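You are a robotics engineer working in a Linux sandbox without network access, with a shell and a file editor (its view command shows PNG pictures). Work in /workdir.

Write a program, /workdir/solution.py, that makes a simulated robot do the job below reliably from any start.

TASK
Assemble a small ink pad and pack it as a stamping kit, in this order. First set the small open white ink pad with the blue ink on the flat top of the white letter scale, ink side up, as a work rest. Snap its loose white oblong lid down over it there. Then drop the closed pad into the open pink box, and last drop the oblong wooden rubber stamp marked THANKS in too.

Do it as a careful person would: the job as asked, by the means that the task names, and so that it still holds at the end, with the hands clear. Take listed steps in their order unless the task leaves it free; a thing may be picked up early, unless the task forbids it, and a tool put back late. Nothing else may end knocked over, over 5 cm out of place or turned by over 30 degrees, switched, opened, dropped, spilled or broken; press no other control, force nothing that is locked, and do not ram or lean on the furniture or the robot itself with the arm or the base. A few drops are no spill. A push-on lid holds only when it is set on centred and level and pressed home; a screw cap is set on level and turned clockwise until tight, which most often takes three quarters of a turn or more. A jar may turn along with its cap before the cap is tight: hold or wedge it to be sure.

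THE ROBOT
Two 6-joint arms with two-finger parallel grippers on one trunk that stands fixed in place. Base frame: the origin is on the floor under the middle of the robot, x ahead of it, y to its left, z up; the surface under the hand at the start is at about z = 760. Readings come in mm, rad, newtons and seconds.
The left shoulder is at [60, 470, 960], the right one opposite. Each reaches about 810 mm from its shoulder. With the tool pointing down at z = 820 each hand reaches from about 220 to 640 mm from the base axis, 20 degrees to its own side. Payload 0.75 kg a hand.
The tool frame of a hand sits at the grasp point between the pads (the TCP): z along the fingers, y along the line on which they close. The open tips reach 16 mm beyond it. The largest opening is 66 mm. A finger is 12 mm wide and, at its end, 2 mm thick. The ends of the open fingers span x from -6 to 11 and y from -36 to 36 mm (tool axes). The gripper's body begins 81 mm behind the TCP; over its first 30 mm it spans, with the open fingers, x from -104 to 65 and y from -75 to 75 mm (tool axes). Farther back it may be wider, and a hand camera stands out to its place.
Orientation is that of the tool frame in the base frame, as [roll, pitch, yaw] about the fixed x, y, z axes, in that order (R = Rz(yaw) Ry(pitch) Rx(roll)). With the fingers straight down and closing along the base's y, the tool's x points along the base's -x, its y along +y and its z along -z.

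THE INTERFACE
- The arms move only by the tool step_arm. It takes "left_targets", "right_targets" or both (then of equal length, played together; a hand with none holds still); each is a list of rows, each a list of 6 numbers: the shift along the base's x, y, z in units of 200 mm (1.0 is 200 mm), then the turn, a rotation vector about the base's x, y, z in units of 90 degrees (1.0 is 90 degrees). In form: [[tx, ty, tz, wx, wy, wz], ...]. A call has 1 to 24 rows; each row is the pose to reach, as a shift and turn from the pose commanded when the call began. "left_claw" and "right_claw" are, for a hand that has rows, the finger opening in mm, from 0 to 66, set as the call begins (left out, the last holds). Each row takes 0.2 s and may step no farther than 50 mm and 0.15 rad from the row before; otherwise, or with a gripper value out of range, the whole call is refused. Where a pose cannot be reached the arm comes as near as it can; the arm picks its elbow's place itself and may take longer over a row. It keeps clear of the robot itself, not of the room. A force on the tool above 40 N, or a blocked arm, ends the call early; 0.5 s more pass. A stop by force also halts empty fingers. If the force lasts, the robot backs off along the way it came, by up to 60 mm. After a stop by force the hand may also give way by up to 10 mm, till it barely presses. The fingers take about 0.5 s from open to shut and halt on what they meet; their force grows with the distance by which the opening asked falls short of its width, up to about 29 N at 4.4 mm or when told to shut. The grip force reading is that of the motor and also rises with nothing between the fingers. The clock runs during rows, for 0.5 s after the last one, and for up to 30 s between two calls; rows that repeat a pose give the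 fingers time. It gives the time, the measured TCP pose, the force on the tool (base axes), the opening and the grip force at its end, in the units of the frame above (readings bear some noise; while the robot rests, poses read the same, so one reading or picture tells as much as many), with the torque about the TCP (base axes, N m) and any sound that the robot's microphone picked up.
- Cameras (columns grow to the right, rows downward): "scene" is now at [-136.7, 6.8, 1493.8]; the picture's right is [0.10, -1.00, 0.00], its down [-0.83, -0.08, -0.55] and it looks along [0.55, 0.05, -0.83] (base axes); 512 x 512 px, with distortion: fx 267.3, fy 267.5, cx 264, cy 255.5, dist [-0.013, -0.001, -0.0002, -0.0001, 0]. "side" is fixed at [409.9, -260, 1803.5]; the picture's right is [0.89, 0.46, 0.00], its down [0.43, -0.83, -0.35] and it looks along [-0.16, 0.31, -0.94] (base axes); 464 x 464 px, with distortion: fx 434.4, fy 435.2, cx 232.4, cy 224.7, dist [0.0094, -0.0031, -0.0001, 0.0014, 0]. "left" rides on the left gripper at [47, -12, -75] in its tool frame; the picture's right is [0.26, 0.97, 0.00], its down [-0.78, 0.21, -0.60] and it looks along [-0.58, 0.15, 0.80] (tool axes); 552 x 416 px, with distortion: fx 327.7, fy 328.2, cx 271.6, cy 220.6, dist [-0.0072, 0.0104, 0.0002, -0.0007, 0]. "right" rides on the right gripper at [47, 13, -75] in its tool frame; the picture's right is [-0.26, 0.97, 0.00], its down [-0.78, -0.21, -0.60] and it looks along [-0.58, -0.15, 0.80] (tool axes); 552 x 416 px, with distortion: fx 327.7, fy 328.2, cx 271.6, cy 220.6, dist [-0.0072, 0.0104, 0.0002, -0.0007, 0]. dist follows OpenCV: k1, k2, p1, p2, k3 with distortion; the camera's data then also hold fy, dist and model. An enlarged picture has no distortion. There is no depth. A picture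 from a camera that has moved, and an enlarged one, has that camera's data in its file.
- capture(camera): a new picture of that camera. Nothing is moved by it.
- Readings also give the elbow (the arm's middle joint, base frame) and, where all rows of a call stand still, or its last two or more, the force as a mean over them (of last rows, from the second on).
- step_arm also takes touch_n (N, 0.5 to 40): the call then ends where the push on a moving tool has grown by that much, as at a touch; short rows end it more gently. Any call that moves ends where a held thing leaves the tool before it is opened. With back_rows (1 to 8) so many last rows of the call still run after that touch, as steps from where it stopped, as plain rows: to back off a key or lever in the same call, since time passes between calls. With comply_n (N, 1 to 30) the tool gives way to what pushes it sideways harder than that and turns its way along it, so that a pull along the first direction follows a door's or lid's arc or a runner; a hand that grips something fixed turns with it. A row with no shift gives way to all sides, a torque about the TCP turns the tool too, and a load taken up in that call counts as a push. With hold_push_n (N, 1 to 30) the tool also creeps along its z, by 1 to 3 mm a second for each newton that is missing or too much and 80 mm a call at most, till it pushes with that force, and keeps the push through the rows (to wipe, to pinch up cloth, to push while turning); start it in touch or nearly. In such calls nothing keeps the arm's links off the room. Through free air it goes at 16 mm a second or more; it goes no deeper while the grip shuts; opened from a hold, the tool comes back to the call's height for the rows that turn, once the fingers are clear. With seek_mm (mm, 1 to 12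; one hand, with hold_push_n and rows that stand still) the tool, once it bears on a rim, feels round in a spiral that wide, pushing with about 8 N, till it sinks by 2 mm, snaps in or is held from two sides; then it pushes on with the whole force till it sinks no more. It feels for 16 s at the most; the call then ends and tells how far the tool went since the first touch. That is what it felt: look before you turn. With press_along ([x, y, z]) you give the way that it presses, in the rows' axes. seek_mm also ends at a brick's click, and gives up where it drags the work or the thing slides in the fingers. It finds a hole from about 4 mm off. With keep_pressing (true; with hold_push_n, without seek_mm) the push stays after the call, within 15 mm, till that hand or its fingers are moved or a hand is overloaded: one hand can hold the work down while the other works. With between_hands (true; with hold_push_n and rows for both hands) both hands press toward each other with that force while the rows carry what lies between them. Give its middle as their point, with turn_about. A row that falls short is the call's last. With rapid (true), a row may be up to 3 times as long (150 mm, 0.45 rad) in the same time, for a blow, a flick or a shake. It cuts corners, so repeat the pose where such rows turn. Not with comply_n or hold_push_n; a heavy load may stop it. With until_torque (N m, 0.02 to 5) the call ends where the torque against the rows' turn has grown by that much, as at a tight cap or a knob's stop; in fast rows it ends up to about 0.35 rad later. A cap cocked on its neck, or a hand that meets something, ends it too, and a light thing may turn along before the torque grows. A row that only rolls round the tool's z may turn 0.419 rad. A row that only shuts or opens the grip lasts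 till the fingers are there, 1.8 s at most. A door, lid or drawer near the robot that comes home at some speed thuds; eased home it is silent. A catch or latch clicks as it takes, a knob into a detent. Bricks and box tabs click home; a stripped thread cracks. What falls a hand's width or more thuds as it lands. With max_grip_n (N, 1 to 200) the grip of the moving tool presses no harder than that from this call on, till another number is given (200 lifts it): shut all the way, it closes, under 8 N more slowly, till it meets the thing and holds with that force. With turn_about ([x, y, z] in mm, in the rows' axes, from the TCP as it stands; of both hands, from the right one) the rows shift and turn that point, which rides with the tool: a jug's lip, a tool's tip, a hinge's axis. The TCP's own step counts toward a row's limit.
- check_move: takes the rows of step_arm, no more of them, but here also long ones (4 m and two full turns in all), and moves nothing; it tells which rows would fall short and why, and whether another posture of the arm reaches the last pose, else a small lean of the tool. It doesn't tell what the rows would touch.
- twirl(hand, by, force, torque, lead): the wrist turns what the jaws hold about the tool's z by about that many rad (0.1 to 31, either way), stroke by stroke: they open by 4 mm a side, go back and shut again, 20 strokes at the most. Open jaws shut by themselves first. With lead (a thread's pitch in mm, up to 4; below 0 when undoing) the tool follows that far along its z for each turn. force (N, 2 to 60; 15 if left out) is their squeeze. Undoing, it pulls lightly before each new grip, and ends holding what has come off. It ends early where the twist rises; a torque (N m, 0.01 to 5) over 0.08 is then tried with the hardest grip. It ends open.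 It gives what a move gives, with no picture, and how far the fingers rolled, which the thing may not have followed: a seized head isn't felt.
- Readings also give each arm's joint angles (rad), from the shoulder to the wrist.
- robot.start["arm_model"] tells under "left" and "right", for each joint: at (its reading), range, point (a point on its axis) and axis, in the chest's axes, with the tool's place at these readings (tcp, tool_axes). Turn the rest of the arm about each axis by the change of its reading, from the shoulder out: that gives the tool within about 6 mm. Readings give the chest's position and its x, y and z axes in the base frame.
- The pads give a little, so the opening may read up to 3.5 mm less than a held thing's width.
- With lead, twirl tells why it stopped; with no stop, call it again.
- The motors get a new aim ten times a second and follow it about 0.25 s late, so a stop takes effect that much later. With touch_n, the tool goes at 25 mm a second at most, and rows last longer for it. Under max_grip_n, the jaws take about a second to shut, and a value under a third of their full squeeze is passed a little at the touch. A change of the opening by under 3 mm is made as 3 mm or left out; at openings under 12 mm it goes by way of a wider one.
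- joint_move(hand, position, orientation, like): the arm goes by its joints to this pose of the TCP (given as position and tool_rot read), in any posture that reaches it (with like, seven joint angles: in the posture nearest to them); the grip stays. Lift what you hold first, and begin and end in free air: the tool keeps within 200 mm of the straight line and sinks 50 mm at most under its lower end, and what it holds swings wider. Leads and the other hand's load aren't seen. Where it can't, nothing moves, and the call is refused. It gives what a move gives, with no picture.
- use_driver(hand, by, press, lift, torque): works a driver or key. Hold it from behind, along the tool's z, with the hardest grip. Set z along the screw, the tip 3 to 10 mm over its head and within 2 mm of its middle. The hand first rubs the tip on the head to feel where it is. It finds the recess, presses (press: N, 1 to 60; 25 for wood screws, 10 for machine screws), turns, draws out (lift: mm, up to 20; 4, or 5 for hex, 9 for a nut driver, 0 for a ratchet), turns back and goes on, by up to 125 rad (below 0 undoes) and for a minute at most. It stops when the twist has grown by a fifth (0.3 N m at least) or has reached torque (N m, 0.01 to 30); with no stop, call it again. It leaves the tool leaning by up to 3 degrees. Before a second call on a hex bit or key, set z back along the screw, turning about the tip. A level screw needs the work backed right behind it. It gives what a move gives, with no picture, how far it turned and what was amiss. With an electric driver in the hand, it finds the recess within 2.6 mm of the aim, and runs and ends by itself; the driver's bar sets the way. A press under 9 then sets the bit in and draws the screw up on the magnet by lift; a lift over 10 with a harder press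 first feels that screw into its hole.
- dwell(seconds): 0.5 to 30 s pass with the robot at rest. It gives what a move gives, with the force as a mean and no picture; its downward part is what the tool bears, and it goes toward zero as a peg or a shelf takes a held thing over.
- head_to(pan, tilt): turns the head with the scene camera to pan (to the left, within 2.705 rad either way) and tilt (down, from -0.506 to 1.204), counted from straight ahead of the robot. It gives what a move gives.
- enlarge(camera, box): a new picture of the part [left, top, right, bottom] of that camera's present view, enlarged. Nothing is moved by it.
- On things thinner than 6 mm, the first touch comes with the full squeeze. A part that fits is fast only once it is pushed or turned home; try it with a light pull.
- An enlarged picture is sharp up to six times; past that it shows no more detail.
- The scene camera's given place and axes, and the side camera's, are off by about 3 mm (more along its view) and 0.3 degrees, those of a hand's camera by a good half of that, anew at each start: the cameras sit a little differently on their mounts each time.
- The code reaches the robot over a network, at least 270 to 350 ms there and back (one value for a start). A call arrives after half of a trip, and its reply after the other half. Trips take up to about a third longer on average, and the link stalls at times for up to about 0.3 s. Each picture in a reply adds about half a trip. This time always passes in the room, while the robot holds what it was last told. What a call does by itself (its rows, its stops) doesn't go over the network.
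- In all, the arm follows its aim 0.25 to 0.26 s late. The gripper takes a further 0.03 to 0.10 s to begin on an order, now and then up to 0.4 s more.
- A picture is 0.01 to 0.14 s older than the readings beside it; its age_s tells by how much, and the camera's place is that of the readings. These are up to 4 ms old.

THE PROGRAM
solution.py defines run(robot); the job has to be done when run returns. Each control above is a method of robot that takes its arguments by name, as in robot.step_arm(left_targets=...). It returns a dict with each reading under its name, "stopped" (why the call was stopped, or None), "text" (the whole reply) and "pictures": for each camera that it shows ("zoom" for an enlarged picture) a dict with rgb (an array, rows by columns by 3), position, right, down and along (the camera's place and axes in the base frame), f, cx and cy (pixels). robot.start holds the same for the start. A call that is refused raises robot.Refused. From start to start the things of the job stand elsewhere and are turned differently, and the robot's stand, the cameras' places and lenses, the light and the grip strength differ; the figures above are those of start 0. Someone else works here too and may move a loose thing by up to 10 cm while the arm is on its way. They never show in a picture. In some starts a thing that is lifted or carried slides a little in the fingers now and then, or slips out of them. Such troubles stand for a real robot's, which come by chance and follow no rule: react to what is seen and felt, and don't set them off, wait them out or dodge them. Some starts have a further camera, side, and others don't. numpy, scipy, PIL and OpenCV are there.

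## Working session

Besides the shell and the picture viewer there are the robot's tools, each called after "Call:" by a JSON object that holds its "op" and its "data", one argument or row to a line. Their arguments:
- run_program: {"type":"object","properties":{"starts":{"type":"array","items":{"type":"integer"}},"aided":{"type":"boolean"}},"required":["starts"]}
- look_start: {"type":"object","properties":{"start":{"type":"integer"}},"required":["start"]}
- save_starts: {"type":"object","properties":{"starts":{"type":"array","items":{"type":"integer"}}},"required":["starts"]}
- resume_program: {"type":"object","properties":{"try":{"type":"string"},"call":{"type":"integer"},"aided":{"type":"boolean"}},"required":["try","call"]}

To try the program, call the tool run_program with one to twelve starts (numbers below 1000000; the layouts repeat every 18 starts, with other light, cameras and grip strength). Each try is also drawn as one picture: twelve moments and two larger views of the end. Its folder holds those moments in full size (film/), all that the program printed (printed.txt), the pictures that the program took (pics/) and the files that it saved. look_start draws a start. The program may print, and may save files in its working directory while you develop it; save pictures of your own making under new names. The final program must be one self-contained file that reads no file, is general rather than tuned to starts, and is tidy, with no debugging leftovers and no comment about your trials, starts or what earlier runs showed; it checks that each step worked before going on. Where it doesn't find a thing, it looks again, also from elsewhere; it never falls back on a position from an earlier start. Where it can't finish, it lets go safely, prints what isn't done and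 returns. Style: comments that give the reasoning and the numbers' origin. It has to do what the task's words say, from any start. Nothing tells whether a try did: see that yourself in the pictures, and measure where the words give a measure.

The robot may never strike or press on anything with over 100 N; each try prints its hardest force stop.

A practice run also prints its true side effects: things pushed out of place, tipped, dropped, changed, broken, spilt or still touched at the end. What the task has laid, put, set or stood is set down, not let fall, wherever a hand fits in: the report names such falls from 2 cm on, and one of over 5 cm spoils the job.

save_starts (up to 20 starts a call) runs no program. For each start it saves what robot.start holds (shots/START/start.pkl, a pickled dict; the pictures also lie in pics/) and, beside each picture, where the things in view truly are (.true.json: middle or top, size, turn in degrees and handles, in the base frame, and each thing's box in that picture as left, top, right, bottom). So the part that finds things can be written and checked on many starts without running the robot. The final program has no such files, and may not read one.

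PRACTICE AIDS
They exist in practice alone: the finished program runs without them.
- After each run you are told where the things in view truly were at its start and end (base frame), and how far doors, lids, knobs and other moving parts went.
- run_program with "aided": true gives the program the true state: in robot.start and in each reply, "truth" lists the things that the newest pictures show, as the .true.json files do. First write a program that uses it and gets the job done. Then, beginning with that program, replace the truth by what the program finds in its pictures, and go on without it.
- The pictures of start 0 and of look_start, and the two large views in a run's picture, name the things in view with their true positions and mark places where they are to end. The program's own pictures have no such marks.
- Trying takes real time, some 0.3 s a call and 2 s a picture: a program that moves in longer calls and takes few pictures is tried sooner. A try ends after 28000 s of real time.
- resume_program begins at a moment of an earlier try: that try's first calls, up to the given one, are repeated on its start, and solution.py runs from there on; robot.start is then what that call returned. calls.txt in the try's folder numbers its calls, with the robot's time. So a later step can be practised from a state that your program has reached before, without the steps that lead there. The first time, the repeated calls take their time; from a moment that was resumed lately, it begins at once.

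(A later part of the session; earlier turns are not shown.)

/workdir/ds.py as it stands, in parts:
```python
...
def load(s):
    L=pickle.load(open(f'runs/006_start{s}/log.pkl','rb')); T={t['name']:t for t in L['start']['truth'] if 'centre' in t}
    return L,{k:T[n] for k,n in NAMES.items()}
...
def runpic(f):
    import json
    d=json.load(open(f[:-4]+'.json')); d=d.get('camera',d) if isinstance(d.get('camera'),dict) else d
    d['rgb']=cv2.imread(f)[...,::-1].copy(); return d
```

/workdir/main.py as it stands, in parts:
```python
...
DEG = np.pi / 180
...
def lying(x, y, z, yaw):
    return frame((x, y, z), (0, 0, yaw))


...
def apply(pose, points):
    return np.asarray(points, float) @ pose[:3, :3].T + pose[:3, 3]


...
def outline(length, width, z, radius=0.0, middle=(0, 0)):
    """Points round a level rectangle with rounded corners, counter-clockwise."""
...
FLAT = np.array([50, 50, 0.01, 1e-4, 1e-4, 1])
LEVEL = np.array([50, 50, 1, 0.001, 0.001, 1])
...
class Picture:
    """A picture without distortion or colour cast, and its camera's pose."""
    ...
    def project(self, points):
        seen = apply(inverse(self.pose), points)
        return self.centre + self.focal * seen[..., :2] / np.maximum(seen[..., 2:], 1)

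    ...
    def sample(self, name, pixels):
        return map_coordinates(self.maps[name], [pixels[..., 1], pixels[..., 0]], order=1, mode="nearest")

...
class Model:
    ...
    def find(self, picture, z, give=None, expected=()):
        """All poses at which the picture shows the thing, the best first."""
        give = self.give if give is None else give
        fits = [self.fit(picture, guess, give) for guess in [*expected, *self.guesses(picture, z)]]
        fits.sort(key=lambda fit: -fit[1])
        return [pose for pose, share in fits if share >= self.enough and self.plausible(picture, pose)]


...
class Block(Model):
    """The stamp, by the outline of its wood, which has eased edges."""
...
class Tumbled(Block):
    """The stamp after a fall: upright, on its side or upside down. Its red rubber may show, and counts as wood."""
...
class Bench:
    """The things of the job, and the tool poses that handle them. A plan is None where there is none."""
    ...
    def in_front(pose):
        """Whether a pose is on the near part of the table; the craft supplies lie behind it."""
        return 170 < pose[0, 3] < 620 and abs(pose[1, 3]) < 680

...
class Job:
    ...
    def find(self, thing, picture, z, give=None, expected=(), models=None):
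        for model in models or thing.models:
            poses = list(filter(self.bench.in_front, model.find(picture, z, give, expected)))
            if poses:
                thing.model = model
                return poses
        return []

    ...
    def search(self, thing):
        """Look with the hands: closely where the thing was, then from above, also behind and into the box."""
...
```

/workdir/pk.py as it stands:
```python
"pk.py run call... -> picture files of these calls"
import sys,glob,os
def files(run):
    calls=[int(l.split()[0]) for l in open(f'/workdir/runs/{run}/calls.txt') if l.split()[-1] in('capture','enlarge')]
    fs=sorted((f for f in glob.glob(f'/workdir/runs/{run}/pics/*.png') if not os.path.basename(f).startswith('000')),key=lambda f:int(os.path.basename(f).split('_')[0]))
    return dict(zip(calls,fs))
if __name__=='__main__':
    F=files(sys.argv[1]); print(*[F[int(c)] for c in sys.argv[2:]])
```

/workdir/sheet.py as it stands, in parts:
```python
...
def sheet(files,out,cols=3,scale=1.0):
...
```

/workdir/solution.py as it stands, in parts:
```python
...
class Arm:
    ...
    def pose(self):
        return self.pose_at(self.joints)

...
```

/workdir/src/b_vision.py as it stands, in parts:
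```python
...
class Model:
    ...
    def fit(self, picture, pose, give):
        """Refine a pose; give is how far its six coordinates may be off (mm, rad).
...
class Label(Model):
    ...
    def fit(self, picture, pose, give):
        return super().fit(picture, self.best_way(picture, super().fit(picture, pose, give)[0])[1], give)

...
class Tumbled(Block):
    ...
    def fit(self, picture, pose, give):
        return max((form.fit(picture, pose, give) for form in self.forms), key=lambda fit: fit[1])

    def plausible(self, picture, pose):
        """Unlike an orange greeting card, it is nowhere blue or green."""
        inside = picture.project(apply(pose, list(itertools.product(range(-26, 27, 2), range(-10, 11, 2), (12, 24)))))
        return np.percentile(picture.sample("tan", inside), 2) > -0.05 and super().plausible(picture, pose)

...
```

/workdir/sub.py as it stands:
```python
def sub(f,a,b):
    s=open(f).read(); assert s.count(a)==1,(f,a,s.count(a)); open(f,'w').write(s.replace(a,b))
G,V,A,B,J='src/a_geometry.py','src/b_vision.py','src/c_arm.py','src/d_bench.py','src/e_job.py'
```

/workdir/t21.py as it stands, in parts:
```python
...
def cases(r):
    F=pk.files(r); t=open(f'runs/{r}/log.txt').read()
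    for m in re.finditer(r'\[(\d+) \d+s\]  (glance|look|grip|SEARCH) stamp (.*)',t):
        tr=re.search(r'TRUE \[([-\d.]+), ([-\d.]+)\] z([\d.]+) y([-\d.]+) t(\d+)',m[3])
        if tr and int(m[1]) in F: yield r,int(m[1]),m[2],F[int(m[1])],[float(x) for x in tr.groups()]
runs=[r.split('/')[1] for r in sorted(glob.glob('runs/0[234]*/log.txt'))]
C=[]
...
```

```bash
cd /workdir && export OMP_NUM_THREADS=1 && cat > t22.py <<'E'
"Tumbled: what lies round true stamps and round false sightings"
import sys,pk,ds,re,glob,numpy as np,pickle
from main import *
Tumbled.plausible=Block.plausible
def cases(r):
    F=pk.files(r); t=open(f'runs/{r}/log.txt').read()
    for m in re.finditer(r'\[(\d+) \d+s\]  (glance|look|grip|SEARCH) stamp (.*)',t):
        tr=re.search(r'TRUE \[([-\d.]+), ([-\d.]+)\] z([\d.]+) y([-\d.]+) t(\d+)',m[3])
        if tr and int(m[1]) in F: yield r,int(m[1]),m[2],F[int(m[1])],[float(x) for x in tr.groups()]
runs=[r.split('/')[1] for r in sorted(glob.glob('runs/0[234]*/log.txt'))]
C=[c for r in runs for c in cases(r)]
pos=[c for c in C if c[4][4]>30 and c[4][2]>700]
up=[c for c in C if c[4][4]<=30 and c[4][2]>700][::5]
neg=[c for c in C if c[4][2]<700]
m=Tumbled(); R=[]
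for name,S in (('pos',pos),('up',up),('neg',neg)):
    for r,n,kind,f,(x,y,z,yaw,t) in S:
        p=Picture(ds.runpic(f)); zz=760 if z<762 else z
        E=[lying(603,-119,760,-110.7*DEG),lying(617,-75,760,-112*DEG),lying(589,-75,760,-109*DEG),lying(618.5,-59.5,760,-110.7*DEG)] if name=='neg' else [lying(x,y,zz,yaw*DEG),lying(x,y,zz,(yaw+90)*DEG)]
        for q in [q for q in m.find(p,zz,FLAT if kind=='glance' else LEVEL,E) if Bench.in_front(q)][:1]:
            px=p.project(apply(q,np.array([(a,b,h) for a in range(-26,27,2) for b in range(-10,11,2) for h in (12,24)])))
            out=[np.percentile(p.sample('tan',px),2)]
            for L,W in((90,62),(110,82)):
                rg=p.project(apply(q,outline(L,W,12,W/2-5)))
                plain=(np.abs(p.sample('tan',rg))<0.06)&(np.abs(p.sample('rose',rg))<0.06)
                out+=[np.mean(plain&(p.sample('dark',rg)<k)) for k in (0.6,0.75)]
            R.append((name,r[4:],n,kind,int(z),round(np.hypot(q[0,3]-x,q[1,3]-y)),*np.round(out,2).tolist()))
pickle.dump(R,open('/tmp/t22.pkl','wb'))
for name in('pos','up','neg'):
    S=[r for r in R if r[0]==name and (name=='neg' or r[5]<15)]; print(name,len(S))
    for k in range(6,11): v=sorted(r[k] for r in S); print('  ',k,v[-8:] if name=='neg' else v[:8])
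    for r in sorted(S,key=lambda r:r[8]*(-1 if name=='neg' else 1))[:5]: print('     ',r)
E
timeout 570 python3 t22.py
```

```text
pos 61
   6 [0.03, 0.13, 0.13, 0.14, 0.15, 0.15, 0.16, 0.16]
   7 [0.38, 0.44, 0.5, 0.5, 0.5, 0.62, 0.62, 0.69]
   8 [0.38, 0.5, 0.56, 0.56, 0.56, 0.62, 0.69, 0.69]
   9 [0.31, 0.38, 0.44, 0.5, 0.5, 0.5, 0.56, 0.62]
   10 [0.44, 0.44, 0.5, 0.5, 0.5, 0.56, 0.56, 0.62]
      ('pos', 'start113', 238, 'grip', 912, 5, 0.3, 0.38, 0.38, 0.31, 0.44)
      ('pos', 'start91', 264, 'grip', 902, 4, 0.16, 0.44, 0.5, 0.5, 0.5)
      ('pos', 'start73', 522, 'look', 760, 2, 0.15, 0.5, 0.56, 0.5, 0.56)
      ('pos', 'start73', 544, 'look', 764, 3, 0.18, 0.5, 0.56, 0.69, 0.69)
      ('pos', 'start77', 295, 'grip', 898, 3, 0.23, 0.5, 0.56, 0.38, 0.5)
up 189
   6 [-0.05, -0.01, -0.01, -0.01, -0.01, -0.01, -0.01, -0.01]
   7 [0.31, 0.38, 0.38, 0.44, 0.44, 0.44, 0.44, 0.5]
   8 [0.38, 0.44, 0.5, 0.5, 0.5, 0.5, 0.62, 0.62]
   9 [0.31, 0.44, 0.5, 0.5, 0.5, 0.56, 0.56, 0.56]
   10 [0.5, 0.5, 0.5, 0.5, 0.56, 0.56, 0.56, 0.56]
      ('up', 'start155', 226, 'grip', 898, 6, 0.13, 0.38, 0.38, 0.5, 0.5)
      ('up', 'start54', 173, 'grip', 899, 9, 0.16, 0.38, 0.44, 0.5, 0.5)
      ('up', 'start74', 298, 'grip', 904, 10, 0.14, 0.44, 0.5, 0.44, 0.5)
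      ('up', 'start151', 155, 'grip', 900, 7, 0.16, 0.44, 0.5, 0.62, 0.62)
      ('up', 'start159', 200, 'grip', 906, 2, 0.17, 0.44, 0.5, 0.56, 0.56)
neg 47
   6 [-0.02, -0.02, -0.02, -0.02, -0.02, -0.02, -0.02, -0.02]
   7 [0.31, 0.31, 0.31, 0.31, 0.31, 0.31, 0.38, 0.38]
   8 [0.38, 0.38, 0.38, 0.38, 0.38, 0.44, 0.44, 0.44]
   9 [0.38, 0.38, 0.38, 0.38, 0.44, 0.5, 0.5, 0.5]
   10 [0.5, 0.5, 0.5, 0.5, 0.56, 0.56, 0.56, 0.56]
      ('neg', 'start190', 309, 'look', 0, 138, -0.15, 0.31, 0.44, 0.25, 0.25)
      ('neg', 'start190', 356, 'look', 0, 474, -0.16, 0.38, 0.44, 0.31, 0.31)
      ('neg', 'start190', 404, 'look', 0, 479, -0.09, 0.31, 0.44, 0.31, 0.31)
      ('neg', 'start190', 297, 'look', 0, 139, -0.1, 0.38, 0.38, 0.38, 0.38)
      ('neg', 'start190', 346, 'look', 0, 139, -0.14, 0.25, 0.38, 0.38, 0.5)
```

```bash
cd /workdir && export OMP_NUM_THREADS=1 && cp src_v6/b_vision.py src/b_vision.py && python3 - <<'E'
from sub import *
sub(V,'''        return max((form.fit(picture, pose, give) for form in self.forms), key=lambda fit: fit[1])
''','''        return max((form.fit(picture, pose, give) for form in self.forms), key=lambda fit: fit[1])

    def plausible(self, picture, pose):
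        """Corners of the orange and cream cards at the back would pass for it, so it must lie in front of them."""
        return pose[0, 3] < 580 and super().plausible(picture, pose)
''')
E
python3 build.py final && diff solution.py final_v6.py; cp solution.py final_v7.py; rm -rf src_v7; cp -r src src_v7; ls drops.json flips.json 2>&1; awk 'length>120' solution.py | wc -l; python3 -m pyflakes solution.py 2>&1 | head; python3 - <<'E'
import glob,json
xs=[]
for f in glob.glob('shots/*/pics/*scene.true.json')+glob.glob('shots/*/*scene.true.json'):
    d=json.load(open(f)); d=d if isinstance(d,list) else d.get('things',d)
    xs+=[t['centre'][0] for t in d if t.get('name')=='wooden stamp' and 'centre' in t]
print(len(xs),min(xs),max(xs))
E
```

```text
425,428d424
<     def plausible(self, picture, pose):
<         """Corners of the orange and cream cards at the back would pass for it, so it must lie in front of them."""
<         return pose[0, 3] < 580 and super().plausible(picture, pose)
< 
ls: cannot access 'drops.json': No such file or directory
ls: cannot access 'flips.json': No such file or directory
0
python3.13: No module named pyflakes
18 254.0 531.0
```

Call:
{"op": "run_program", "data": {
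  "starts": [216,217,218,219,220,221,222,223,224,225]
}}

```text
start 216: the program ran to its end; ended at 390 s after 192 calls; force stops 0; side effects: none; picture: runs/045_start216/film.png
truly, at the start (base frame, mm): blue dye ink pad middle [345.0, 450.0, 767.0], turned -101.0 degrees; letter scale pan top [388.0, 170.0, 778.0], turned -90.0 degrees; gift box top [378.0, -95.0, 764.0], turned -136.0 degrees; wooden stamp middle [376.0, -282.0, 772.0], turned 102.0 degrees; gift box middle [378.0, -95.0, 808.0], turned -136.0 degrees; letter scale middle [370.0, 170.0, 769.0], turned -90.0 degrees; letter scale tare button middle [284.0, 115.0, 779.0], slid to -0.0 (shut 0.0, open 2.0); blue dye pad lid middle [460.0, 40.0, 766.0], turned -90.0 degrees; pink dye pad lid middle [589.0, -207.0, 778.0], turned -66.0 degrees; pink dye ink pad middle [589.0, -207.0, 773.0], turned -66.0 degrees; leaf folder flap middle [657.0, 239.0, 769.0], turned to -0.0 degrees (shut 0.0, open 178.0); leaf embossing folder middle [657.0, 239.0, 767.0], turned -59.0 degrees; orange card flap middle [635.0, -75.0, 768.0], turned to -0.0 degrees (shut 0.0, open 178.0); coral dye pad lid middle [606.0, -244.0, 778.0], turned -66.0 degrees; coral dye ink pad middle [606.0, -244.0, 773.0], turned -66.0 degrees; flower folder flap middle [689.0, 204.0, 774.0], turned to -0.0 degrees (shut 0.0, open 178.0)
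truly, at the end (base frame, mm): blue dye ink pad middle [362.0, -82.0, 771.0], turned 133.0 degrees; letter scale pan top [388.0, 170.0, 778.0], turned -90.0 degrees; gift box top [378.0, -95.0, 764.0], turned -136.0 degrees; wooden stamp middle [393.0, -116.0, 776.0], turned 44.0 degrees; letter scale middle [370.0, 170.0, 769.0], turned -90.0 degrees; yellow blending tool middle [560.0, -355.0, 796.0], turned -90.0 degrees; clear top plate middle [382.0, 672.0, 761.0], turned -92.0 degrees; letter scale tare button middle [284.0, 115.0, 779.0], slid to -0.0 (shut 0.0, open 2.0); gift box middle [378.0, -95.0, 808.0], turned -136.0 degrees; peach card blank front middle [610.0, 465.0, 764.0], turned to 2.4 degrees (shut 0.0, open 178.0); peach card blank middle [610.0, 465.0, 760.0], turned -92.0 degrees; blue dye pad lid middle [362.0, -82.0, 776.0], turned 133.0 degrees; pink blending tool middle [630.0, -355.0, 796.0], turned -90.0 degrees
truly, parts that move: letter scale tare button slides from 0 (shut) to 2 (open) mm: -0 at the start, -0 to -0 on the way, -0 at the end; leaf folder flap turns from 0 (shut) to 178 (open) degrees: -0 at the start, -0 to -0 on the way, -0 at the end; orange card flap turns from 0 (shut) to 178 (open) degrees: -0 at the start, -0 to -0 on the way, -0 at the end; flower folder flap turns from 0 (shut) to 178 (open) degrees: -0 at the start, -0 to -0 on the way, -0 at the end; peach card blank front turns from 0 (shut) to 178 (open) degrees: 2.4 at the start, 2.4 to 2.4 on the way, 2.4 at the end; top paper chest drawer slides from 0 (shut) to 495 (open) mm: 0 at the start, 0 to 0 on the way, 0 at the end; second paper chest drawer slides from 0 (shut) to 495 (open) mm: 0 at the start, 0 to 0 on the way, 0 at the end; dragonfly greeting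 card front turns from 0 (shut) to 178 (open) degrees: -0 at the start, -0 to -0 on the way, -0 at the end
Done.

start 217: the program ran to its end; ended at 523 s after 243 calls; force stops 0; side effects: none; picture: runs/045_start217/film.png
truly, at the start (base frame, mm): blue dye ink pad middle [436.0, 397.0, 767.0], turned -45.0 degrees; letter scale pan top [388.0, 170.0, 778.0], turned -90.0 degrees; gift box top [420.0, -128.0, 764.0], turned 177.0 degrees; wooden stamp middle [471.0, -322.0, 772.0], turned 165.0 degrees; gift box middle [420.0, -128.0, 808.0], turned 177.0 degrees; letter scale middle [370.0, 170.0, 769.0], turned -90.0 degrees; blue dye pad lid middle [460.0, 40.0, 766.0], turned -90.0 degrees; pink dye pad lid middle [589.0, -207.0, 778.0], turned -66.0 degrees; pink dye ink pad middle [589.0, -207.0, 773.0], turned -66.0 degrees; coral dye pad lid middle [606.0, -244.0, 778.0], turned -66.0 degrees; coral dye ink pad middle [606.0, -244.0, 773.0], turned -66.0 degrees; yellow blending tool middle [560.0, -355.0, 796.0], turned -90.0 degrees; orange card flap middle [635.0, -75.0, 768.0], turned to -0.0 degrees (shut 0.0, open 178.0); leaf folder flap middle [657.0, 239.0, 769.0], turned to -0.0 degrees (shut 0.0, open 178.0); leaf embossing folder middle [657.0, 239.0, 767.0], turned -59.0 degrees; orange greeting card middle [677.0, -88.0, 767.0], turned -111.0 degrees
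truly, at the end (base frame, mm): blue dye ink pad middle [420.0, -107.0, 771.0], turned 90.0 degrees; letter scale pan top [388.0, 170.0, 778.0], turned -90.0 degrees; gift box top [420.0, -128.0, 764.0], turned 177.0 degrees; wooden stamp middle [418.0, -156.0, 776.0], turned 177.0 degrees; letter scale middle [370.0, 170.0, 769.0], turned -90.0 degrees; yellow blending tool middle [560.0, -355.0, 796.0], turned -90.0 degrees; clear top plate middle [382.0, 672.0, 761.0], turned -92.0 degrees; gift box middle [420.0, -128.0, 808.0], turned 177.0 degrees; blue dye pad lid middle [420.0, -107.0, 776.0], turned 90.0 degrees; peach card blank front middle [610.0, 465.0, 764.0], turned to 2.4 degrees (shut 0.0, open 178.0); peach card blank middle [610.0, 465.0, 760.0], turned -92.0 degrees; pink blending tool middle [630.0, -355.0, 796.0], turned -90.0 degrees
truly, parts that move: orange card flap turns from 0 (shut) to 178 (open) degrees: -0 at the start, -0 to -0 on the way, -0 at the end; leaf folder flap turns from 0 (shut) to 178 (open) degrees: -0 at the start, -0 to -0 on the way, -0 at the end; peach card blank front turns from 0 (shut) to 178 (open) degrees: 2.4 at the start, 2.4 to 2.4 on the way, 2.4 at the end; letter scale tare button slides from 0 (shut) to 2 (open) mm: -0 at the start, -0 to -0 on the way, -0 at the end; flower folder flap turns from 0 (shut) to 178 (open) degrees: -0 at the start, -0 to -0 on the way, -0 at the end; top paper chest drawer slides from 0 (shut) to 495 (open) mm: 0 at the start, 0 to 0 on the way, 0 at the end; dragonfly greeting card front turns from 0 (shut) to 178 (open) degrees: -0 at the start, -0 to -0 on the way, -0 at the end
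Done.

start 218: the program ran to its end; ended at 670 s after 324 calls; force stops 0; side effects: none; picture: runs/045_start218/film.png
truly, at the start (base frame, mm): blue dye ink pad middle [271.0, 340.0, 767.0], turned 51.0 degrees; letter scale pan top [388.0, 170.0, 778.0], turned -90.0 degrees; gift box top [407.0, -111.0, 764.0], turned 93.0 degrees; wooden stamp middle [316.0, -297.0, 772.0], turned -44.0 degrees; letter scale tare button middle [284.0, 115.0, 779.0], slid to -0.0 (shut 0.0, open 2.0); letter scale middle [370.0, 170.0, 769.0], turned -90.0 degrees; gift box middle [407.0, -111.0, 808.0], turned 93.0 degrees; blue dye pad lid middle [460.0, 40.0, 766.0], turned -90.0 degrees; leaf folder flap middle [657.0, 239.0, 769.0], turned to -0.0 degrees (shut 0.0, open 178.0); leaf embossing folder middle [657.0, 239.0, 767.0], turned -59.0 degrees
truly, at the end (base frame, mm): blue dye ink pad middle [383.0, -115.0, 771.0], turned 3.0 degrees; letter scale pan top [388.0, 170.0, 778.0], turned -90.0 degrees; gift box top [407.0, -111.0, 764.0], turned 93.0 degrees; wooden stamp middle [428.0, -110.0, 776.0], turned -87.0 degrees; yellow blending tool middle [560.0, -355.0, 796.0], turned -90.0 degrees; letter scale middle [370.0, 170.0, 769.0], turned -90.0 degrees; clear top plate middle [382.0, 672.0, 761.0], turned -92.0 degrees; letter scale tare button middle [284.0, 115.0, 779.0], slid to -0.0 (shut 0.0, open 2.0); gift box middle [407.0, -111.0, 808.0], turned 93.0 degrees; blue dye pad lid middle [383.0, -115.0, 776.0], turned -177.0 degrees; peach card blank front middle [610.0, 465.0, 764.0], turned to 2.4 degrees (shut 0.0, open 178.0); peach card blank middle [610.0, 465.0, 760.0], turned -92.0 degrees; pink blending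 tool middle [630.0, -355.0, 796.0], turned -90.0 degrees
truly, parts that move: letter scale tare button slides from 0 (shut) to 2 (open) mm: -0 at the start, -0 to -0 on the way, -0 at the end; leaf folder flap turns from 0 (shut) to 178 (open) degrees: -0 at the start, -0 to -0 on the way, -0 at the end; peach card blank front turns from 0 (shut) to 178 (open) degrees: 2.4 at the start, 2.4 to 2.4 on the way, 2.4 at the end; flower folder flap turns from 0 (shut) to 178 (open) degrees: -0 at the start, -0 to -0 on the way, -0 at the end; dragonfly greeting card front turns from 0 (shut) to 178 (open) degrees: -0 at the start, -0 to -0 on the way, -0 at the end; orange card flap turns from 0 (shut) to 178 (open) degrees: -0 at the start, -0 to -0 on the way, -0 at the end
Setback: the left hand stopped in row 6 (left hand): the held thing left the tool; the commanded pose is now the measured one
Setback: the right hand stopped in row 7 (right hand): the held thing left the tool; the commanded pose is now the measured one
Setback: the right hand stopped in row 6 (right hand): the held thing left the tool; the commanded pose is now the measured one
Done.

start 219: the program ran to its end; ended at 478 s after 226 calls; force stops 0; side effects: none; picture: runs/045_start219/film.png
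truly, at the start (base frame, mm): blue dye ink pad middle [352.0, 318.0, 767.0], turned 19.0 degrees; letter scale pan top [438.0, 170.0, 778.0], turned -90.0 degrees; gift box top [446.0, -120.0, 764.0], turned 85.0 degrees; wooden stamp middle [377.0, -333.0, 772.0], turned -110.0 degrees; gift box middle [446.0, -120.0, 808.0], turned 85.0 degrees; letter scale tare button middle [334.0, 115.0, 779.0], slid to -0.0 (shut 0.0, open 2.0); letter scale middle [420.0, 170.0, 769.0], turned -90.0 degrees; blue dye pad lid middle [510.0, 40.0, 766.0], turned -90.0 degrees
truly, at the end (base frame, mm): blue dye ink pad middle [447.0, -100.0, 771.0], turned -91.0 degrees; letter scale pan top [438.0, 170.0, 778.0], turned -90.0 degrees; gift box top [446.0, -120.0, 764.0], turned 85.0 degrees; wooden stamp middle [442.0, -146.0, 776.0], turned 176.0 degrees; letter scale middle [420.0, 170.0, 769.0], turned -90.0 degrees; letter scale tare button middle [334.0, 115.0, 779.0], slid to -0.0 (shut 0.0, open 2.0); clear top plate middle [432.0, 672.0, 761.0], turned -92.0 degrees; gift box middle [446.0, -120.0, 808.0], turned 85.0 degrees; yellow blending tool middle [610.0, -355.0, 796.0], turned -90.0 degrees; blue dye pad lid middle [447.0, -100.0, 776.0], turned 89.0 degrees
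truly, parts that move: letter scale tare button slides from 0 (shut) to 2 (open) mm: -0 at the start, -0 to -0 on the way, -0 at the end; peach card blank front turns from 0 (shut) to 178 (open) degrees: 2.4 at the start, 2.4 to 2.4 on the way, 2.4 at the end; leaf folder flap turns from 0 (shut) to 178 (open) degrees: -0 at the start, -0 to -0 on the way, -0 at the end; flower folder flap turns from 0 (shut) to 178 (open) degrees: -0 at the start, -0 to -0 on the way, -0 at the end; dragonfly greeting card front turns from 0 (shut) to 178 (open) degrees: -0 at the start, -0 to -0 on the way, -0 at the end; orange card flap turns from 0 (shut) to 178 (open) degrees: -0 at the start, -0 to -0 on the way, -0 at the end
Done.

start 220: the program ran to its end; ended at 504 s after 225 calls; force stops 0; side effects: none; picture: runs/045_start220/film.png
truly, at the start (base frame, mm): blue dye ink pad middle [426.0, 312.0, 767.0], turned -49.0 degrees; letter scale pan top [388.0, 120.0, 778.0], turned -90.0 degrees; gift box top [420.0, -216.0, 764.0], turned 75.0 degrees; wooden stamp middle [445.0, -427.0, 772.0], turned 87.0 degrees; letter scale tare button middle [284.0, 65.0, 779.0], slid to -0.0 (shut 0.0, open 2.0); letter scale middle [370.0, 120.0, 769.0], turned -90.0 degrees; blue dye pad lid middle [460.0, -10.0, 766.0], turned -90.0 degrees; gift box middle [420.0, -216.0, 808.0], turned 75.0 degrees; leaf folder flap middle [657.0, 189.0, 769.0], turned to -0.0 degrees (shut 0.0, open 178.0); leaf embossing folder middle [657.0, 189.0, 767.0], turned -59.0 degrees; flower folder flap middle [689.0, 154.0, 774.0], turned to -0.0 degrees (shut 0.0, open 178.0); flower embossing folder middle [689.0, 154.0, 772.0], turned -68.0 degrees
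truly, at the end (base frame, mm): blue dye ink pad middle [401.0, -210.0, 771.0], turned -15.0 degrees; letter scale pan top [388.0, 120.0, 778.0], turned -90.0 degrees; gift box top [420.0, -216.0, 764.0], turned 75.0 degrees; wooden stamp middle [444.0, -224.0, 776.0], turned 74.0 degrees; gift box middle [420.0, -216.0, 808.0], turned 75.0 degrees; clear top plate middle [382.0, 622.0, 761.0], turned -92.0 degrees; blue dye pad lid middle [401.0, -210.0, 776.0], turned -15.0 degrees; yellow blending tool middle [560.0, -405.0, 796.0], turned -90.0 degrees; letter scale middle [370.0, 120.0, 769.0], turned -90.0 degrees; peach card blank front middle [610.0, 415.0, 764.0], turned to 2.4 degrees (shut 0.0, open 178.0); peach card blank middle [610.0, 415.0, 760.0], turned -92.0 degrees; pink blending tool middle [630.0, -405.0, 796.0], turned -90.0 degrees; letter scale tare button middle [284.0, 65.0, 779.0], slid to -0.0 (shut 0.0, open 2.0); coral dye pad lid middle [606.0, -294.0, 778.0], turned -66.0 degrees; pink dye pad lid middle [589.0, -257.0, 778.0], turned -66.0 degrees; pink dye ink pad middle [589.0, -257.0, 773.0], turned -66.0 degrees
truly, parts that move: letter scale tare button slides from 0 (shut) to 2 (open) mm: -0 at the start, -0 to -0 on the way, -0 at the end; leaf folder flap turns from 0 (shut) to 178 (open) degrees: -0 at the start, -0 to -0 on the way, -0 at the end; flower folder flap turns from 0 (shut) to 178 (open) degrees: -0 at the start, -0 to -0 on the way, -0 at the end; peach card blank front turns from 0 (shut) to 178 (open) degrees: 2.4 at the start, 2.4 to 2.4 on the way, 2.4 at the end; dragonfly greeting card front turns from 0 (shut) to 178 (open) degrees: -0 at the start, -0 to -0 on the way, -0 at the end; orange card flap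 turns from 0 (shut) to 178 (open) degrees: -0 at the start, -0 to -0 on the way, -0 at the end; punch lever turns from 0 (shut) to 15 (open) degrees: -0 at the start, -0 to -0 on the way, -0 at the end
Done.

start 221: the program ran to its end; ended at 476 s after 229 calls; force stops 0; side effects: none; picture: runs/045_start221/film.png
truly, at the start (base frame, mm): blue dye ink pad middle [378.0, 326.0, 767.0], turned 90.0 degrees; letter scale pan top [388.0, 170.0, 778.0], turned -90.0 degrees; gift box top [353.0, -64.0, 764.0], turned 175.0 degrees; wooden stamp middle [254.0, -243.0, 772.0], turned -172.0 degrees; gift box middle [353.0, -64.0, 808.0], turned 175.0 degrees; letter scale tare button middle [284.0, 115.0, 779.0], slid to -0.0 (shut 0.0, open 2.0); blue dye pad lid middle [460.0, 40.0, 766.0], turned -90.0 degrees; letter scale middle [370.0, 170.0, 769.0], turned -90.0 degrees; pink dye pad lid middle [589.0, -207.0, 778.0], turned -66.0 degrees; pink dye ink pad middle [589.0, -207.0, 773.0], turned -66.0 degrees; orange card flap middle [635.0, -75.0, 768.0], turned to -0.0 degrees (shut 0.0, open 178.0)
truly, at the end (base frame, mm): blue dye ink pad middle [377.0, -64.0, 771.0], turned -10.0 degrees; letter scale pan top [388.0, 170.0, 778.0], turned -90.0 degrees; gift box top [356.0, -64.0, 764.0], turned 175.0 degrees; wooden stamp middle [331.0, -47.0, 776.0], turned -94.0 degrees; letter scale middle [370.0, 170.0, 769.0], turned -90.0 degrees; yellow blending tool middle [560.0, -355.0, 796.0], turned -90.0 degrees; clear top plate middle [382.0, 672.0, 761.0], turned -92.0 degrees; letter scale tare button middle [284.0, 115.0, 779.0], slid to -0.0 (shut 0.0, open 2.0); peach card blank front middle [610.0, 465.0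, 764.0], turned to 2.4 degrees (shut 0.0, open 178.0); peach card blank middle [610.0, 465.0, 760.0], turned -92.0 degrees; pink blending tool middle [630.0, -355.0, 796.0], turned -90.0 degrees; gift box middle [356.0, -64.0, 808.0], turned 175.0 degrees
truly, parts that move: letter scale tare button slides from 0 (shut) to 2 (open) mm: -0 at the start, -0 to -0 on the way, -0 at the end; orange card flap turns from 0 (shut) to 178 (open) degrees: -0 at the start, -0 to -0 on the way, -0 at the end; peach card blank front turns from 0 (shut) to 178 (open) degrees: 2.4 at the start, 2.4 to 2.4 on the way, 2.4 at the end; leaf folder flap turns from 0 (shut) to 178 (open) degrees: -0 at the start, -0 to -0 on the way, -0 at the end; flower folder flap turns from 0 (shut) to 178 (open) degrees: -0 at the start, -0 to -0 on the way, -0 at the end; dragonfly greeting card front turns from 0 (shut) to 178 (open) degrees: -0 at the start, -0 to -0 on the way, -0 at the end
Setback: the hand does not get into the box
Done.

start 222: the program ran to its end; ended at 379 s after 188 calls; force stops 0; side effects: none; picture: runs/045_start222/film.png
truly, at the start (base frame, mm): blue dye ink pad middle [413.0, 441.0, 767.0], turned -110.0 degrees; letter scale pan top [388.0, 170.0, 778.0], turned -90.0 degrees; gift box top [328.0, -99.0, 764.0], turned 82.0 degrees; wooden stamp middle [346.0, -316.0, 772.0], turned -121.0 degrees; gift box middle [328.0, -99.0, 808.0], turned 82.0 degrees; letter scale middle [370.0, 170.0, 769.0], turned -90.0 degrees; letter scale tare button middle [284.0, 115.0, 779.0], slid to -0.0 (shut 0.0, open 2.0); blue dye pad lid middle [460.0, 40.0, 766.0], turned -90.0 degrees; pink dye pad lid middle [589.0, -207.0, 778.0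], turned -66.0 degrees; pink dye ink pad middle [589.0, -207.0, 773.0], turned -66.0 degrees; coral dye pad lid middle [606.0, -244.0, 778.0], turned -66.0 degrees; leaf folder flap middle [657.0, 239.0, 769.0], turned to -0.0 degrees (shut 0.0, open 178.0); coral dye ink pad middle [606.0, -244.0, 773.0], turned -66.0 degrees; leaf embossing folder middle [657.0, 239.0, 767.0], turned -59.0 degrees; orange card flap middle [635.0, -75.0, 768.0], turned to -0.0 degrees (shut 0.0, open 178.0); yellow blending tool middle [560.0, -355.0, 796.0], turned -90.0 degrees
truly, at the end (base frame, mm): blue dye ink pad middle [348.0, -101.0, 771.0], turned 166.0 degrees; letter scale pan top [388.0, 170.0, 778.0], turned -90.0 degrees; gift box top [328.0, -99.0, 764.0], turned 82.0 degrees; wooden stamp middle [304.0, -100.0, 776.0], turned -99.0 degrees; letter scale middle [370.0, 170.0, 769.0], turned -90.0 degrees; yellow blending tool middle [560.0, -355.0, 796.0], turned -90.0 degrees; clear top plate middle [382.0, 672.0, 761.0], turned -92.0 degrees; letter scale tare button middle [284.0, 115.0, 779.0], slid to -0.0 (shut 0.0, open 2.0); gift box middle [328.0, -99.0, 808.0], turned 82.0 degrees; blue dye pad lid middle [348.0, -101.0, 776.0], turned 166.0 degrees; peach card blank front middle [610.0, 465.0, 764.0], turned to 2.4 degrees (shut 0.0, open 178.0); pink blending tool middle [630.0, -355.0, 796.0], turned -90.0 degrees; peach card blank middle [610.0, 465.0, 760.0], turned -92.0 degrees; coral dye pad lid middle [606.0, -244.0, 778.0], turned -66.0 degrees
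truly, parts that move: letter scale tare button slides from 0 (shut) to 2 (open) mm: -0 at the start, -0 to -0 on the way, -0 at the end; leaf folder flap turns from 0 (shut) to 178 (open) degrees: -0 at the start, -0 to -0 on the way, -0 at the end; orange card flap turns from 0 (shut) to 178 (open) degrees: -0 at the start, -0 to -0 on the way, -0 at the end; flower folder flap turns from 0 (shut) to 178 (open) degrees: -0 at the start, -0 to -0 on the way, -0 at the end; peach card blank front turns from 0 (shut) to 178 (open) degrees: 2.4 at the start, 2.4 to 2.4 on the way, 2.4 at the end; top paper chest drawer slides from 0 (shut) to 495 (open) mm: 0 at the start, 0 to 0 on the way, 0 at the end; second paper chest drawer slides from 0 (shut) to 495 (open) mm: 0 at the start, 0 to 0 on the way, 0 at the end; dragonfly greeting card front turns from 0 (shut) to 178 (open) degrees: -0 at the start, -0 to -0 on the way, -0 at the end
Done.

start 223: the program ran to its end; ended at 388 s after 185 calls; force stops 0; side effects: none; picture: runs/045_start223/film.png
truly, at the start (base frame, mm): blue dye ink pad middle [362.0, 439.0, 767.0], turned 171.0 degrees; letter scale pan top [388.0, 220.0, 778.0], turned -90.0 degrees; gift box top [376.0, -42.0, 764.0], turned -47.0 degrees; wooden stamp middle [336.0, -317.0, 772.0], turned -28.0 degrees; letter scale middle [370.0, 220.0, 769.0], turned -90.0 degrees; letter scale tare button middle [284.0, 165.0, 779.0], slid to -0.0 (shut 0.0, open 2.0); gift box middle [376.0, -42.0, 808.0], turned -47.0 degrees; blue dye pad lid middle [460.0, 90.0, 766.0], turned -90.0 degrees; leaf folder flap middle [657.0, 289.0, 769.0], turned to -0.0 degrees (shut 0.0, open 178.0); leaf embossing folder middle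 [657.0, 289.0, 767.0], turned -59.0 degrees; flower folder flap middle [689.0, 254.0, 774.0], turned to -0.0 degrees (shut 0.0, open 178.0); flower embossing folder middle [689.0, 254.0, 772.0], turned -68.0 degrees; leaf folder sleeve middle [684.0, 305.0, 768.0], turned -59.0 degrees; dragonfly greeting card front middle [696.0, 99.0, 771.0], turned to -0.0 degrees (shut 0.0, open 178.0); dragonfly greeting card middle [696.0, 99.0, 769.0], turned -85.0 degrees; pink dye pad lid middle [589.0, -157.0, 778.0], turned -66.0 degrees
truly, at the end (base frame, mm): blue dye ink pad middle [387.0, -53.0, 771.0], turned -47.0 degrees; letter scale pan top [388.0, 220.0, 778.0], turned -90.0 degrees; gift box top [376.0, -42.0, 764.0], turned -47.0 degrees; wooden stamp middle [357.0, -23.0, 776.0], turned 43.0 degrees; letter scale middle [370.0, 220.0, 769.0], turned -90.0 degrees; letter scale tare button middle [284.0, 165.0, 779.0], slid to -0.0 (shut 0.0, open 2.0); yellow blending tool middle [560.0, -305.0, 796.0], turned -90.0 degrees; clear top plate middle [382.0, 722.0, 761.0], turned -92.0 degrees; blue cleaning cloth middle [358.0, -742.0, 761.0], its own corners [[251.0, -645.0, 761.0], [259.0, -843.0, 761.0], [458.0, -835.0, 761.0], [450.0, -638.0, 761.0]], 100% lying open; cream card panel middle [595.0, -535.0, 760.0], turned -87.0 degrees; peach card blank front middle [610.0, 515.0, 764.0], turned to 2.4 degrees (shut 0.0, open 178.0); peach card blank middle [610.0, 515.0, 760.0], turned -92.0 degrees; pink blending tool middle [630.0, -305.0, 796.0], turned -90.0 degrees
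truly, parts that move: letter scale tare button slides from 0 (shut) to 2 (open) mm: -0 at the start, -0 to -0 on the way, -0 at the end; leaf folder flap turns from 0 (shut) to 178 (open) degrees: -0 at the start, -0 to -0 on the way, -0 at the end; flower folder flap turns from 0 (shut) to 178 (open) degrees: -0 at the start, -0 to -0 on the way, -0 at the end; dragonfly greeting card front turns from 0 (shut) to 178 (open) degrees: -0 at the start, -0 to -0 on the way, -0 at the end; peach card blank front turns from 0 (shut) to 178 (open) degrees: 2.4 at the start, 2.4 to 2.4 on the way, 2.4 at the end; top paper chest drawer slides from 0 (shut) to 495 (open) mm: 0 at the start, 0 to 0 on the way, 0 at the end; orange card flap turns from 0 (shut) to 178 (open) degrees: -0 at the start, -0 to -0 on the way, -0 at the end; top tool chest drawer slides from 0 (shut) to 495 (open) mm: 0 at the start, 0 to 0 on the way, 0 at the end
Done.

start 224: the program ran to its end; ended at 378 s after 193 calls; force stops 0; side effects: none; picture: runs/045_start224/film.png
truly, at the start (base frame, mm): blue dye ink pad middle [441.0, 412.0, 767.0], turned -168.0 degrees; letter scale pan top [388.0, 170.0, 778.0], turned -90.0 degrees; gift box top [321.0, -55.0, 764.0], turned -94.0 degrees; wooden stamp middle [331.0, -362.0, 772.0], turned 61.0 degrees; gift box middle [321.0, -55.0, 808.0], turned -94.0 degrees; letter scale middle [370.0, 170.0, 769.0], turned -90.0 degrees; letter scale tare button middle [284.0, 115.0, 779.0], slid to -0.0 (shut 0.0, open 2.0); blue dye pad lid middle [460.0, 40.0, 766.0], turned -90.0 degrees; pink dye pad lid middle [589.0, -207.0, 778.0], turned -66.0 degrees; pink dye ink pad middle [589.0, -207.0, 773.0], turned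 -66.0 degrees; orange card flap middle [635.0, -75.0, 768.0], turned to -0.0 degrees (shut 0.0, open 178.0); coral dye pad lid middle [606.0, -244.0, 778.0], turned -66.0 degrees; coral dye ink pad middle [606.0, -244.0, 773.0], turned -66.0 degrees; leaf folder flap middle [657.0, 239.0, 769.0], turned to -0.0 degrees (shut 0.0, open 178.0); leaf embossing folder middle [657.0, 239.0, 767.0], turned -59.0 degrees; yellow blending tool middle [560.0, -355.0, 796.0], turned -90.0 degrees
truly, at the end (base frame, mm): blue dye ink pad middle [320.0, -74.0, 771.0], turned -94.0 degrees; letter scale pan top [388.0, 170.0, 778.0], turned -90.0 degrees; gift box top [321.0, -55.0, 764.0], turned -94.0 degrees; wooden stamp middle [320.0, -33.0, 776.0], turned -4.0 degrees; letter scale middle [370.0, 170.0, 769.0], turned -90.0 degrees; yellow blending tool middle [560.0, -355.0, 796.0], turned -90.0 degrees; clear top plate middle [382.0, 672.0, 761.0], turned -92.0 degrees; letter scale tare button middle [284.0, 115.0, 779.0], slid to -0.0 (shut 0.0, open 2.0); peach card blank front middle [610.0, 465.0, 764.0], turned to 2.4 degrees (shut 0.0, open 178.0); peach card blank middle [610.0, 465.0, 760.0], turned -92.0 degrees; pink blending tool middle [630.0, -355.0, 796.0], turned -90.0 degrees; blue dye pad lid middle [320.0, -74.0, 776.0], turned -94.0 degrees; gift box middle [321.0, -55.0, 808.0], turned -94.0 degrees
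truly, parts that move: letter scale tare button slides from 0 (shut) to 2 (open) mm: -0 at the start, -0 to -0 on the way, -0 at the end; orange card flap turns from 0 (shut) to 178 (open) degrees: -0 at the start, -0 to -0 on the way, -0 at the end; leaf folder flap turns from 0 (shut) to 178 (open) degrees: -0 at the start, -0 to -0 on the way, -0 at the end; flower folder flap turns from 0 (shut) to 178 (open) degrees: -0 at the start, -0 to -0 on the way, -0 at the end; peach card blank front turns from 0 (shut) to 178 (open) degrees: 2.4 at the start, 2.4 to 2.4 on the way, 2.4 at the end; top paper chest drawer slides from 0 (shut) to 495 (open) mm: 0 at the start, 0 to 0 on the way, 0 at the end; dragonfly greeting card front turns from 0 (shut) to 178 (open) degrees: -0 at the start, -0 to -0 on the way, -0 at the end
Done.

start 225: the program ran to its end; ended at 416 s after 206 calls; force stops 0; side effects: none; picture: runs/045_start225/film.png
truly, at the start (base frame, mm): blue dye ink pad middle [438.0, 296.0, 767.0], turned 80.0 degrees; letter scale pan top [388.0, 170.0, 778.0], turned -90.0 degrees; gift box top [336.0, -76.0, 764.0], turned 173.0 degrees; wooden stamp middle [383.0, -307.0, 772.0], turned -98.0 degrees; gift box middle [336.0, -76.0, 808.0], turned 173.0 degrees; letter scale tare button middle [284.0, 115.0, 779.0], slid to -0.0 (shut 0.0, open 2.0); letter scale middle [370.0, 170.0, 769.0], turned -90.0 degrees; blue dye pad lid middle [460.0, 40.0, 766.0], turned -90.0 degrees; pink dye pad lid middle [589.0, -207.0, 778.0], turned -66.0 degrees; pink dye ink pad middle [589.0, -207.0, 773.0], turned -66.0 degrees; coral dye pad lid middle [606.0, -244.0, 778.0], turned -66.0 degrees; orange card flap middle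 [635.0, -75.0, 768.0], turned to -0.0 degrees (shut 0.0, open 178.0); coral dye ink pad middle [606.0, -244.0, 773.0], turned -66.0 degrees; yellow blending tool middle [560.0, -355.0, 796.0], turned -90.0 degrees; orange greeting card middle [677.0, -88.0, 767.0], turned -111.0 degrees
truly, at the end (base frame, mm): blue dye ink pad middle [359.0, -64.0, 771.0], turned -9.0 degrees; letter scale pan top [388.0, 170.0, 778.0], turned -90.0 degrees; gift box top [336.0, -76.0, 764.0], turned 173.0 degrees; wooden stamp middle [310.0, -75.0, 776.0], turned -97.0 degrees; letter scale middle [370.0, 170.0, 769.0], turned -90.0 degrees; yellow blending tool middle [560.0, -355.0, 796.0], turned -90.0 degrees; clear top plate middle [382.0, 672.0, 761.0], turned -92.0 degrees; letter scale tare button middle [284.0, 115.0, 779.0], slid to -0.0 (shut 0.0, open 2.0); gift box middle [336.0, -76.0, 808.0], turned 173.0 degrees; peach card blank front middle [610.0, 465.0, 764.0], turned to 2.4 degrees (shut 0.0, open 178.0); peach card blank middle [610.0, 465.0, 760.0], turned -92.0 degrees; pink blending tool middle [630.0, -355.0, 796.0], turned -90.0 degrees
truly, parts that move: letter scale tare button slides from 0 (shut) to 2 (open) mm: -0 at the start, -0 to -0 on the way, -0 at the end; orange card flap turns from 0 (shut) to 178 (open) degrees: -0 at the start, -0 to -0 on the way, -0 at the end; peach card blank front turns from 0 (shut) to 178 (open) degrees: 2.4 at the start, 2.4 to 2.4 on the way, 2.4 at the end; leaf folder flap turns from 0 (shut) to 178 (open) degrees: -0 at the start, -0 to -0 on the way, -0 at the end; flower folder flap turns from 0 (shut) to 178 (open) degrees: -0 at the start, -0 to -0 on the way, -0 at the end; dragonfly greeting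 card front turns from 0 (shut) to 178 (open) degrees: -0 at the start, -0 to -0 on the way, -0 at the end; top tool chest drawer slides from 0 (shut) to 495 (open) mm: 0 at the start, 0 to 0 on the way, 0 at the end; punch lever turns from 0 (shut) to 15 (open) degrees: -0 at the start, -0 to -0 on the way, -0 at the end
Setback: the stamp is not where it was
Done.
```

```bash
cd /workdir; python3 - <<'E'
import pk,sheet,glob,json
fs=[]
for s in range(216,226):
    F=pk.files(f'045_start{s}'); fs.append(F[max(F)])
sheet.sheet(fs,'/tmp/end045.png',4,0.62)
S=set()
for f in glob.glob('shots/*/pics/*scene.true.json')+glob.glob('shots/*/*scene.true.json'):
    d=json.load(open(f)); d=d if isinstance(d,list) else d.get('things',d)
    S|={tuple(t['centre'][:2]) for t in d if t.get('name')=='letter scale' and 'centre' in t}
print(S)
E
tail -95 runs/045_start221/calls.txt | awk '{printf "%s:%s:%s ",$1,$2,$NF}'; head -3 runs/045_start221/calls.txt
```

```text
{(370.0, 220.0), (370.0, 170.0), (370.0, 120.0), (420.0, 170.0)}
135:258.7:enlarge 136:267.1:step_arm 137:272.8:step_arm 138:274.3:step_arm 139:275.6:step_arm 140:276.8:step_arm 141:278.1:step_arm 142:279.7:step_arm 143:281.2:step_arm 144:282.5:step_arm 145:283.8:step_arm 146:285.2:dwell 147:291.0:step_arm 148:296.5:step_arm 149:296.9:enlarge 150:300.4:step_arm 151:301.8:step_arm 152:303.4:step_arm 153:309.2:step_arm 154:314.9:step_arm 155:316.9:step_arm 156:318.0:joint_move 157:318.4:capture 158:318.9:enlarge 159:319.6:enlarge 160:320.2:enlarge 161:320.8:enlarge 162:321.4:enlarge 163:321.9:enlarge 164:323.1:enlarge 165:325.2:step_arm 166:331.1:step_arm 167:335.4:step_arm 168:335.8:enlarge 169:338.6:step_arm 170:339.0:enlarge 171:341.1:step_arm 172:342.4:step_arm 173:343.7:step_arm 174:346.0:step_arm 175:351.9:step_arm 176:353.9:step_arm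 177:354.2:enlarge 178:354.9:enlarge 179:355.5:enlarge 180:356.1:enlarge 181:363.9:step_arm 182:365.3:step_arm 183:366.6:step_arm 184:367.9:step_arm 185:369.2:step_arm 186:370.5:step_arm 187:371.8:step_arm 188:373.5:step_arm 189:378.0:step_arm 190:379.7:step_arm 191:380.0:enlarge 192:386.6:step_arm 193:392.3:step_arm 194:397.0:step_arm 195:398.1:joint_move 196:398.5:capture 197:399.1:enlarge 198:399.8:enlarge 199:400.4:enlarge 200:402.7:step_arm 201:408.8:step_arm 202:413.7:step_arm 203:414.1:capture 204:414.6:enlarge 205:417.5:step_arm 206:417.9:enlarge 207:419.4:step_arm 208:420.9:step_arm 209:422.2:step_arm 210:423.9:step_arm 211:431.2:step_arm 212:436.9:step_arm 213:439.8:step_arm 214:440.2:enlarge 215:440.9:enlarge 216:441.7:enlarge 217:446.0:step_arm 218:447.5:step_arm 219:449.0:step_arm 220:450.5:step_arm 221:452.0:step_arm 222:453.9:step_arm 223:457.2:step_arm 224:459.0:step_arm 225:459.4:enlarge 226:465.5:step_arm 227:471.2:step_arm 228:474.5:step_arm 229:475.6:joint_move 1 1.4 s head_to
2 3.6 s joint_move
3 5.5 s joint_move
```

View /tmp/end045.png

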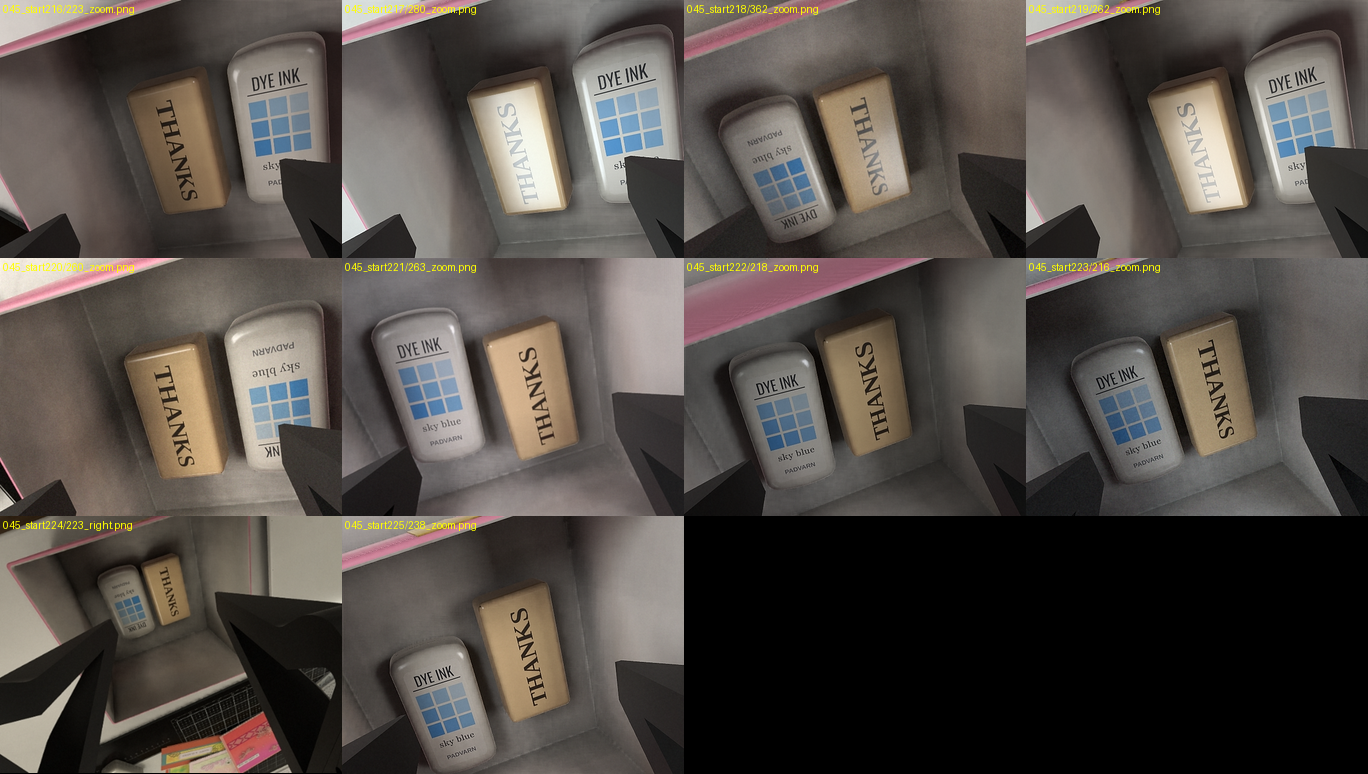

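```bash
cd /workdir && python3 - <<'E'
import pk,sheet,json
F=pk.files('045_start221'); ks=[k for k in F if 128<=k<=149]; print(ks)
fs=[F[k] for k in ks][-4:]
G=pk.files('045_start225'); print([(k,G[k].split('_')[-1][:-4]) for k in G if k>135])
gs=[k for k in G if 138<k<185]
sheet.sheet(fs+[G[k] for k in gs][:12],'/tmp/s221.png',4,0.6)
E
cmp solution.py final_v7.py && echo final in place; grep -nE "open\(|import (os|json|pickle)|wrap|truth" solution.py
```

```text
[131, 132, 133, 134, 135, 149]
[(149, 'zoom'), (150, 'left'), (155, 'scene'), (156, 'zoom'), (157, 'zoom'), (158, 'zoom'), (159, 'zoom'), (160, 'zoom'), (161, 'zoom'), (162, 'zoom'), (167, 'right'), (168, 'zoom'), (169, 'right'), (174, 'scene'), (175, 'zoom'), (176, 'zoom'), (177, 'zoom'), (181, 'zoom'), (183, 'zoom'), (191, 'zoom'), (192, 'zoom'), (193, 'zoom'), (202, 'zoom')]
final in place
1082:    def note_open(self):
1163:            self.note_open()
1167:            self.note_open()
1409:            self.note_open()
```

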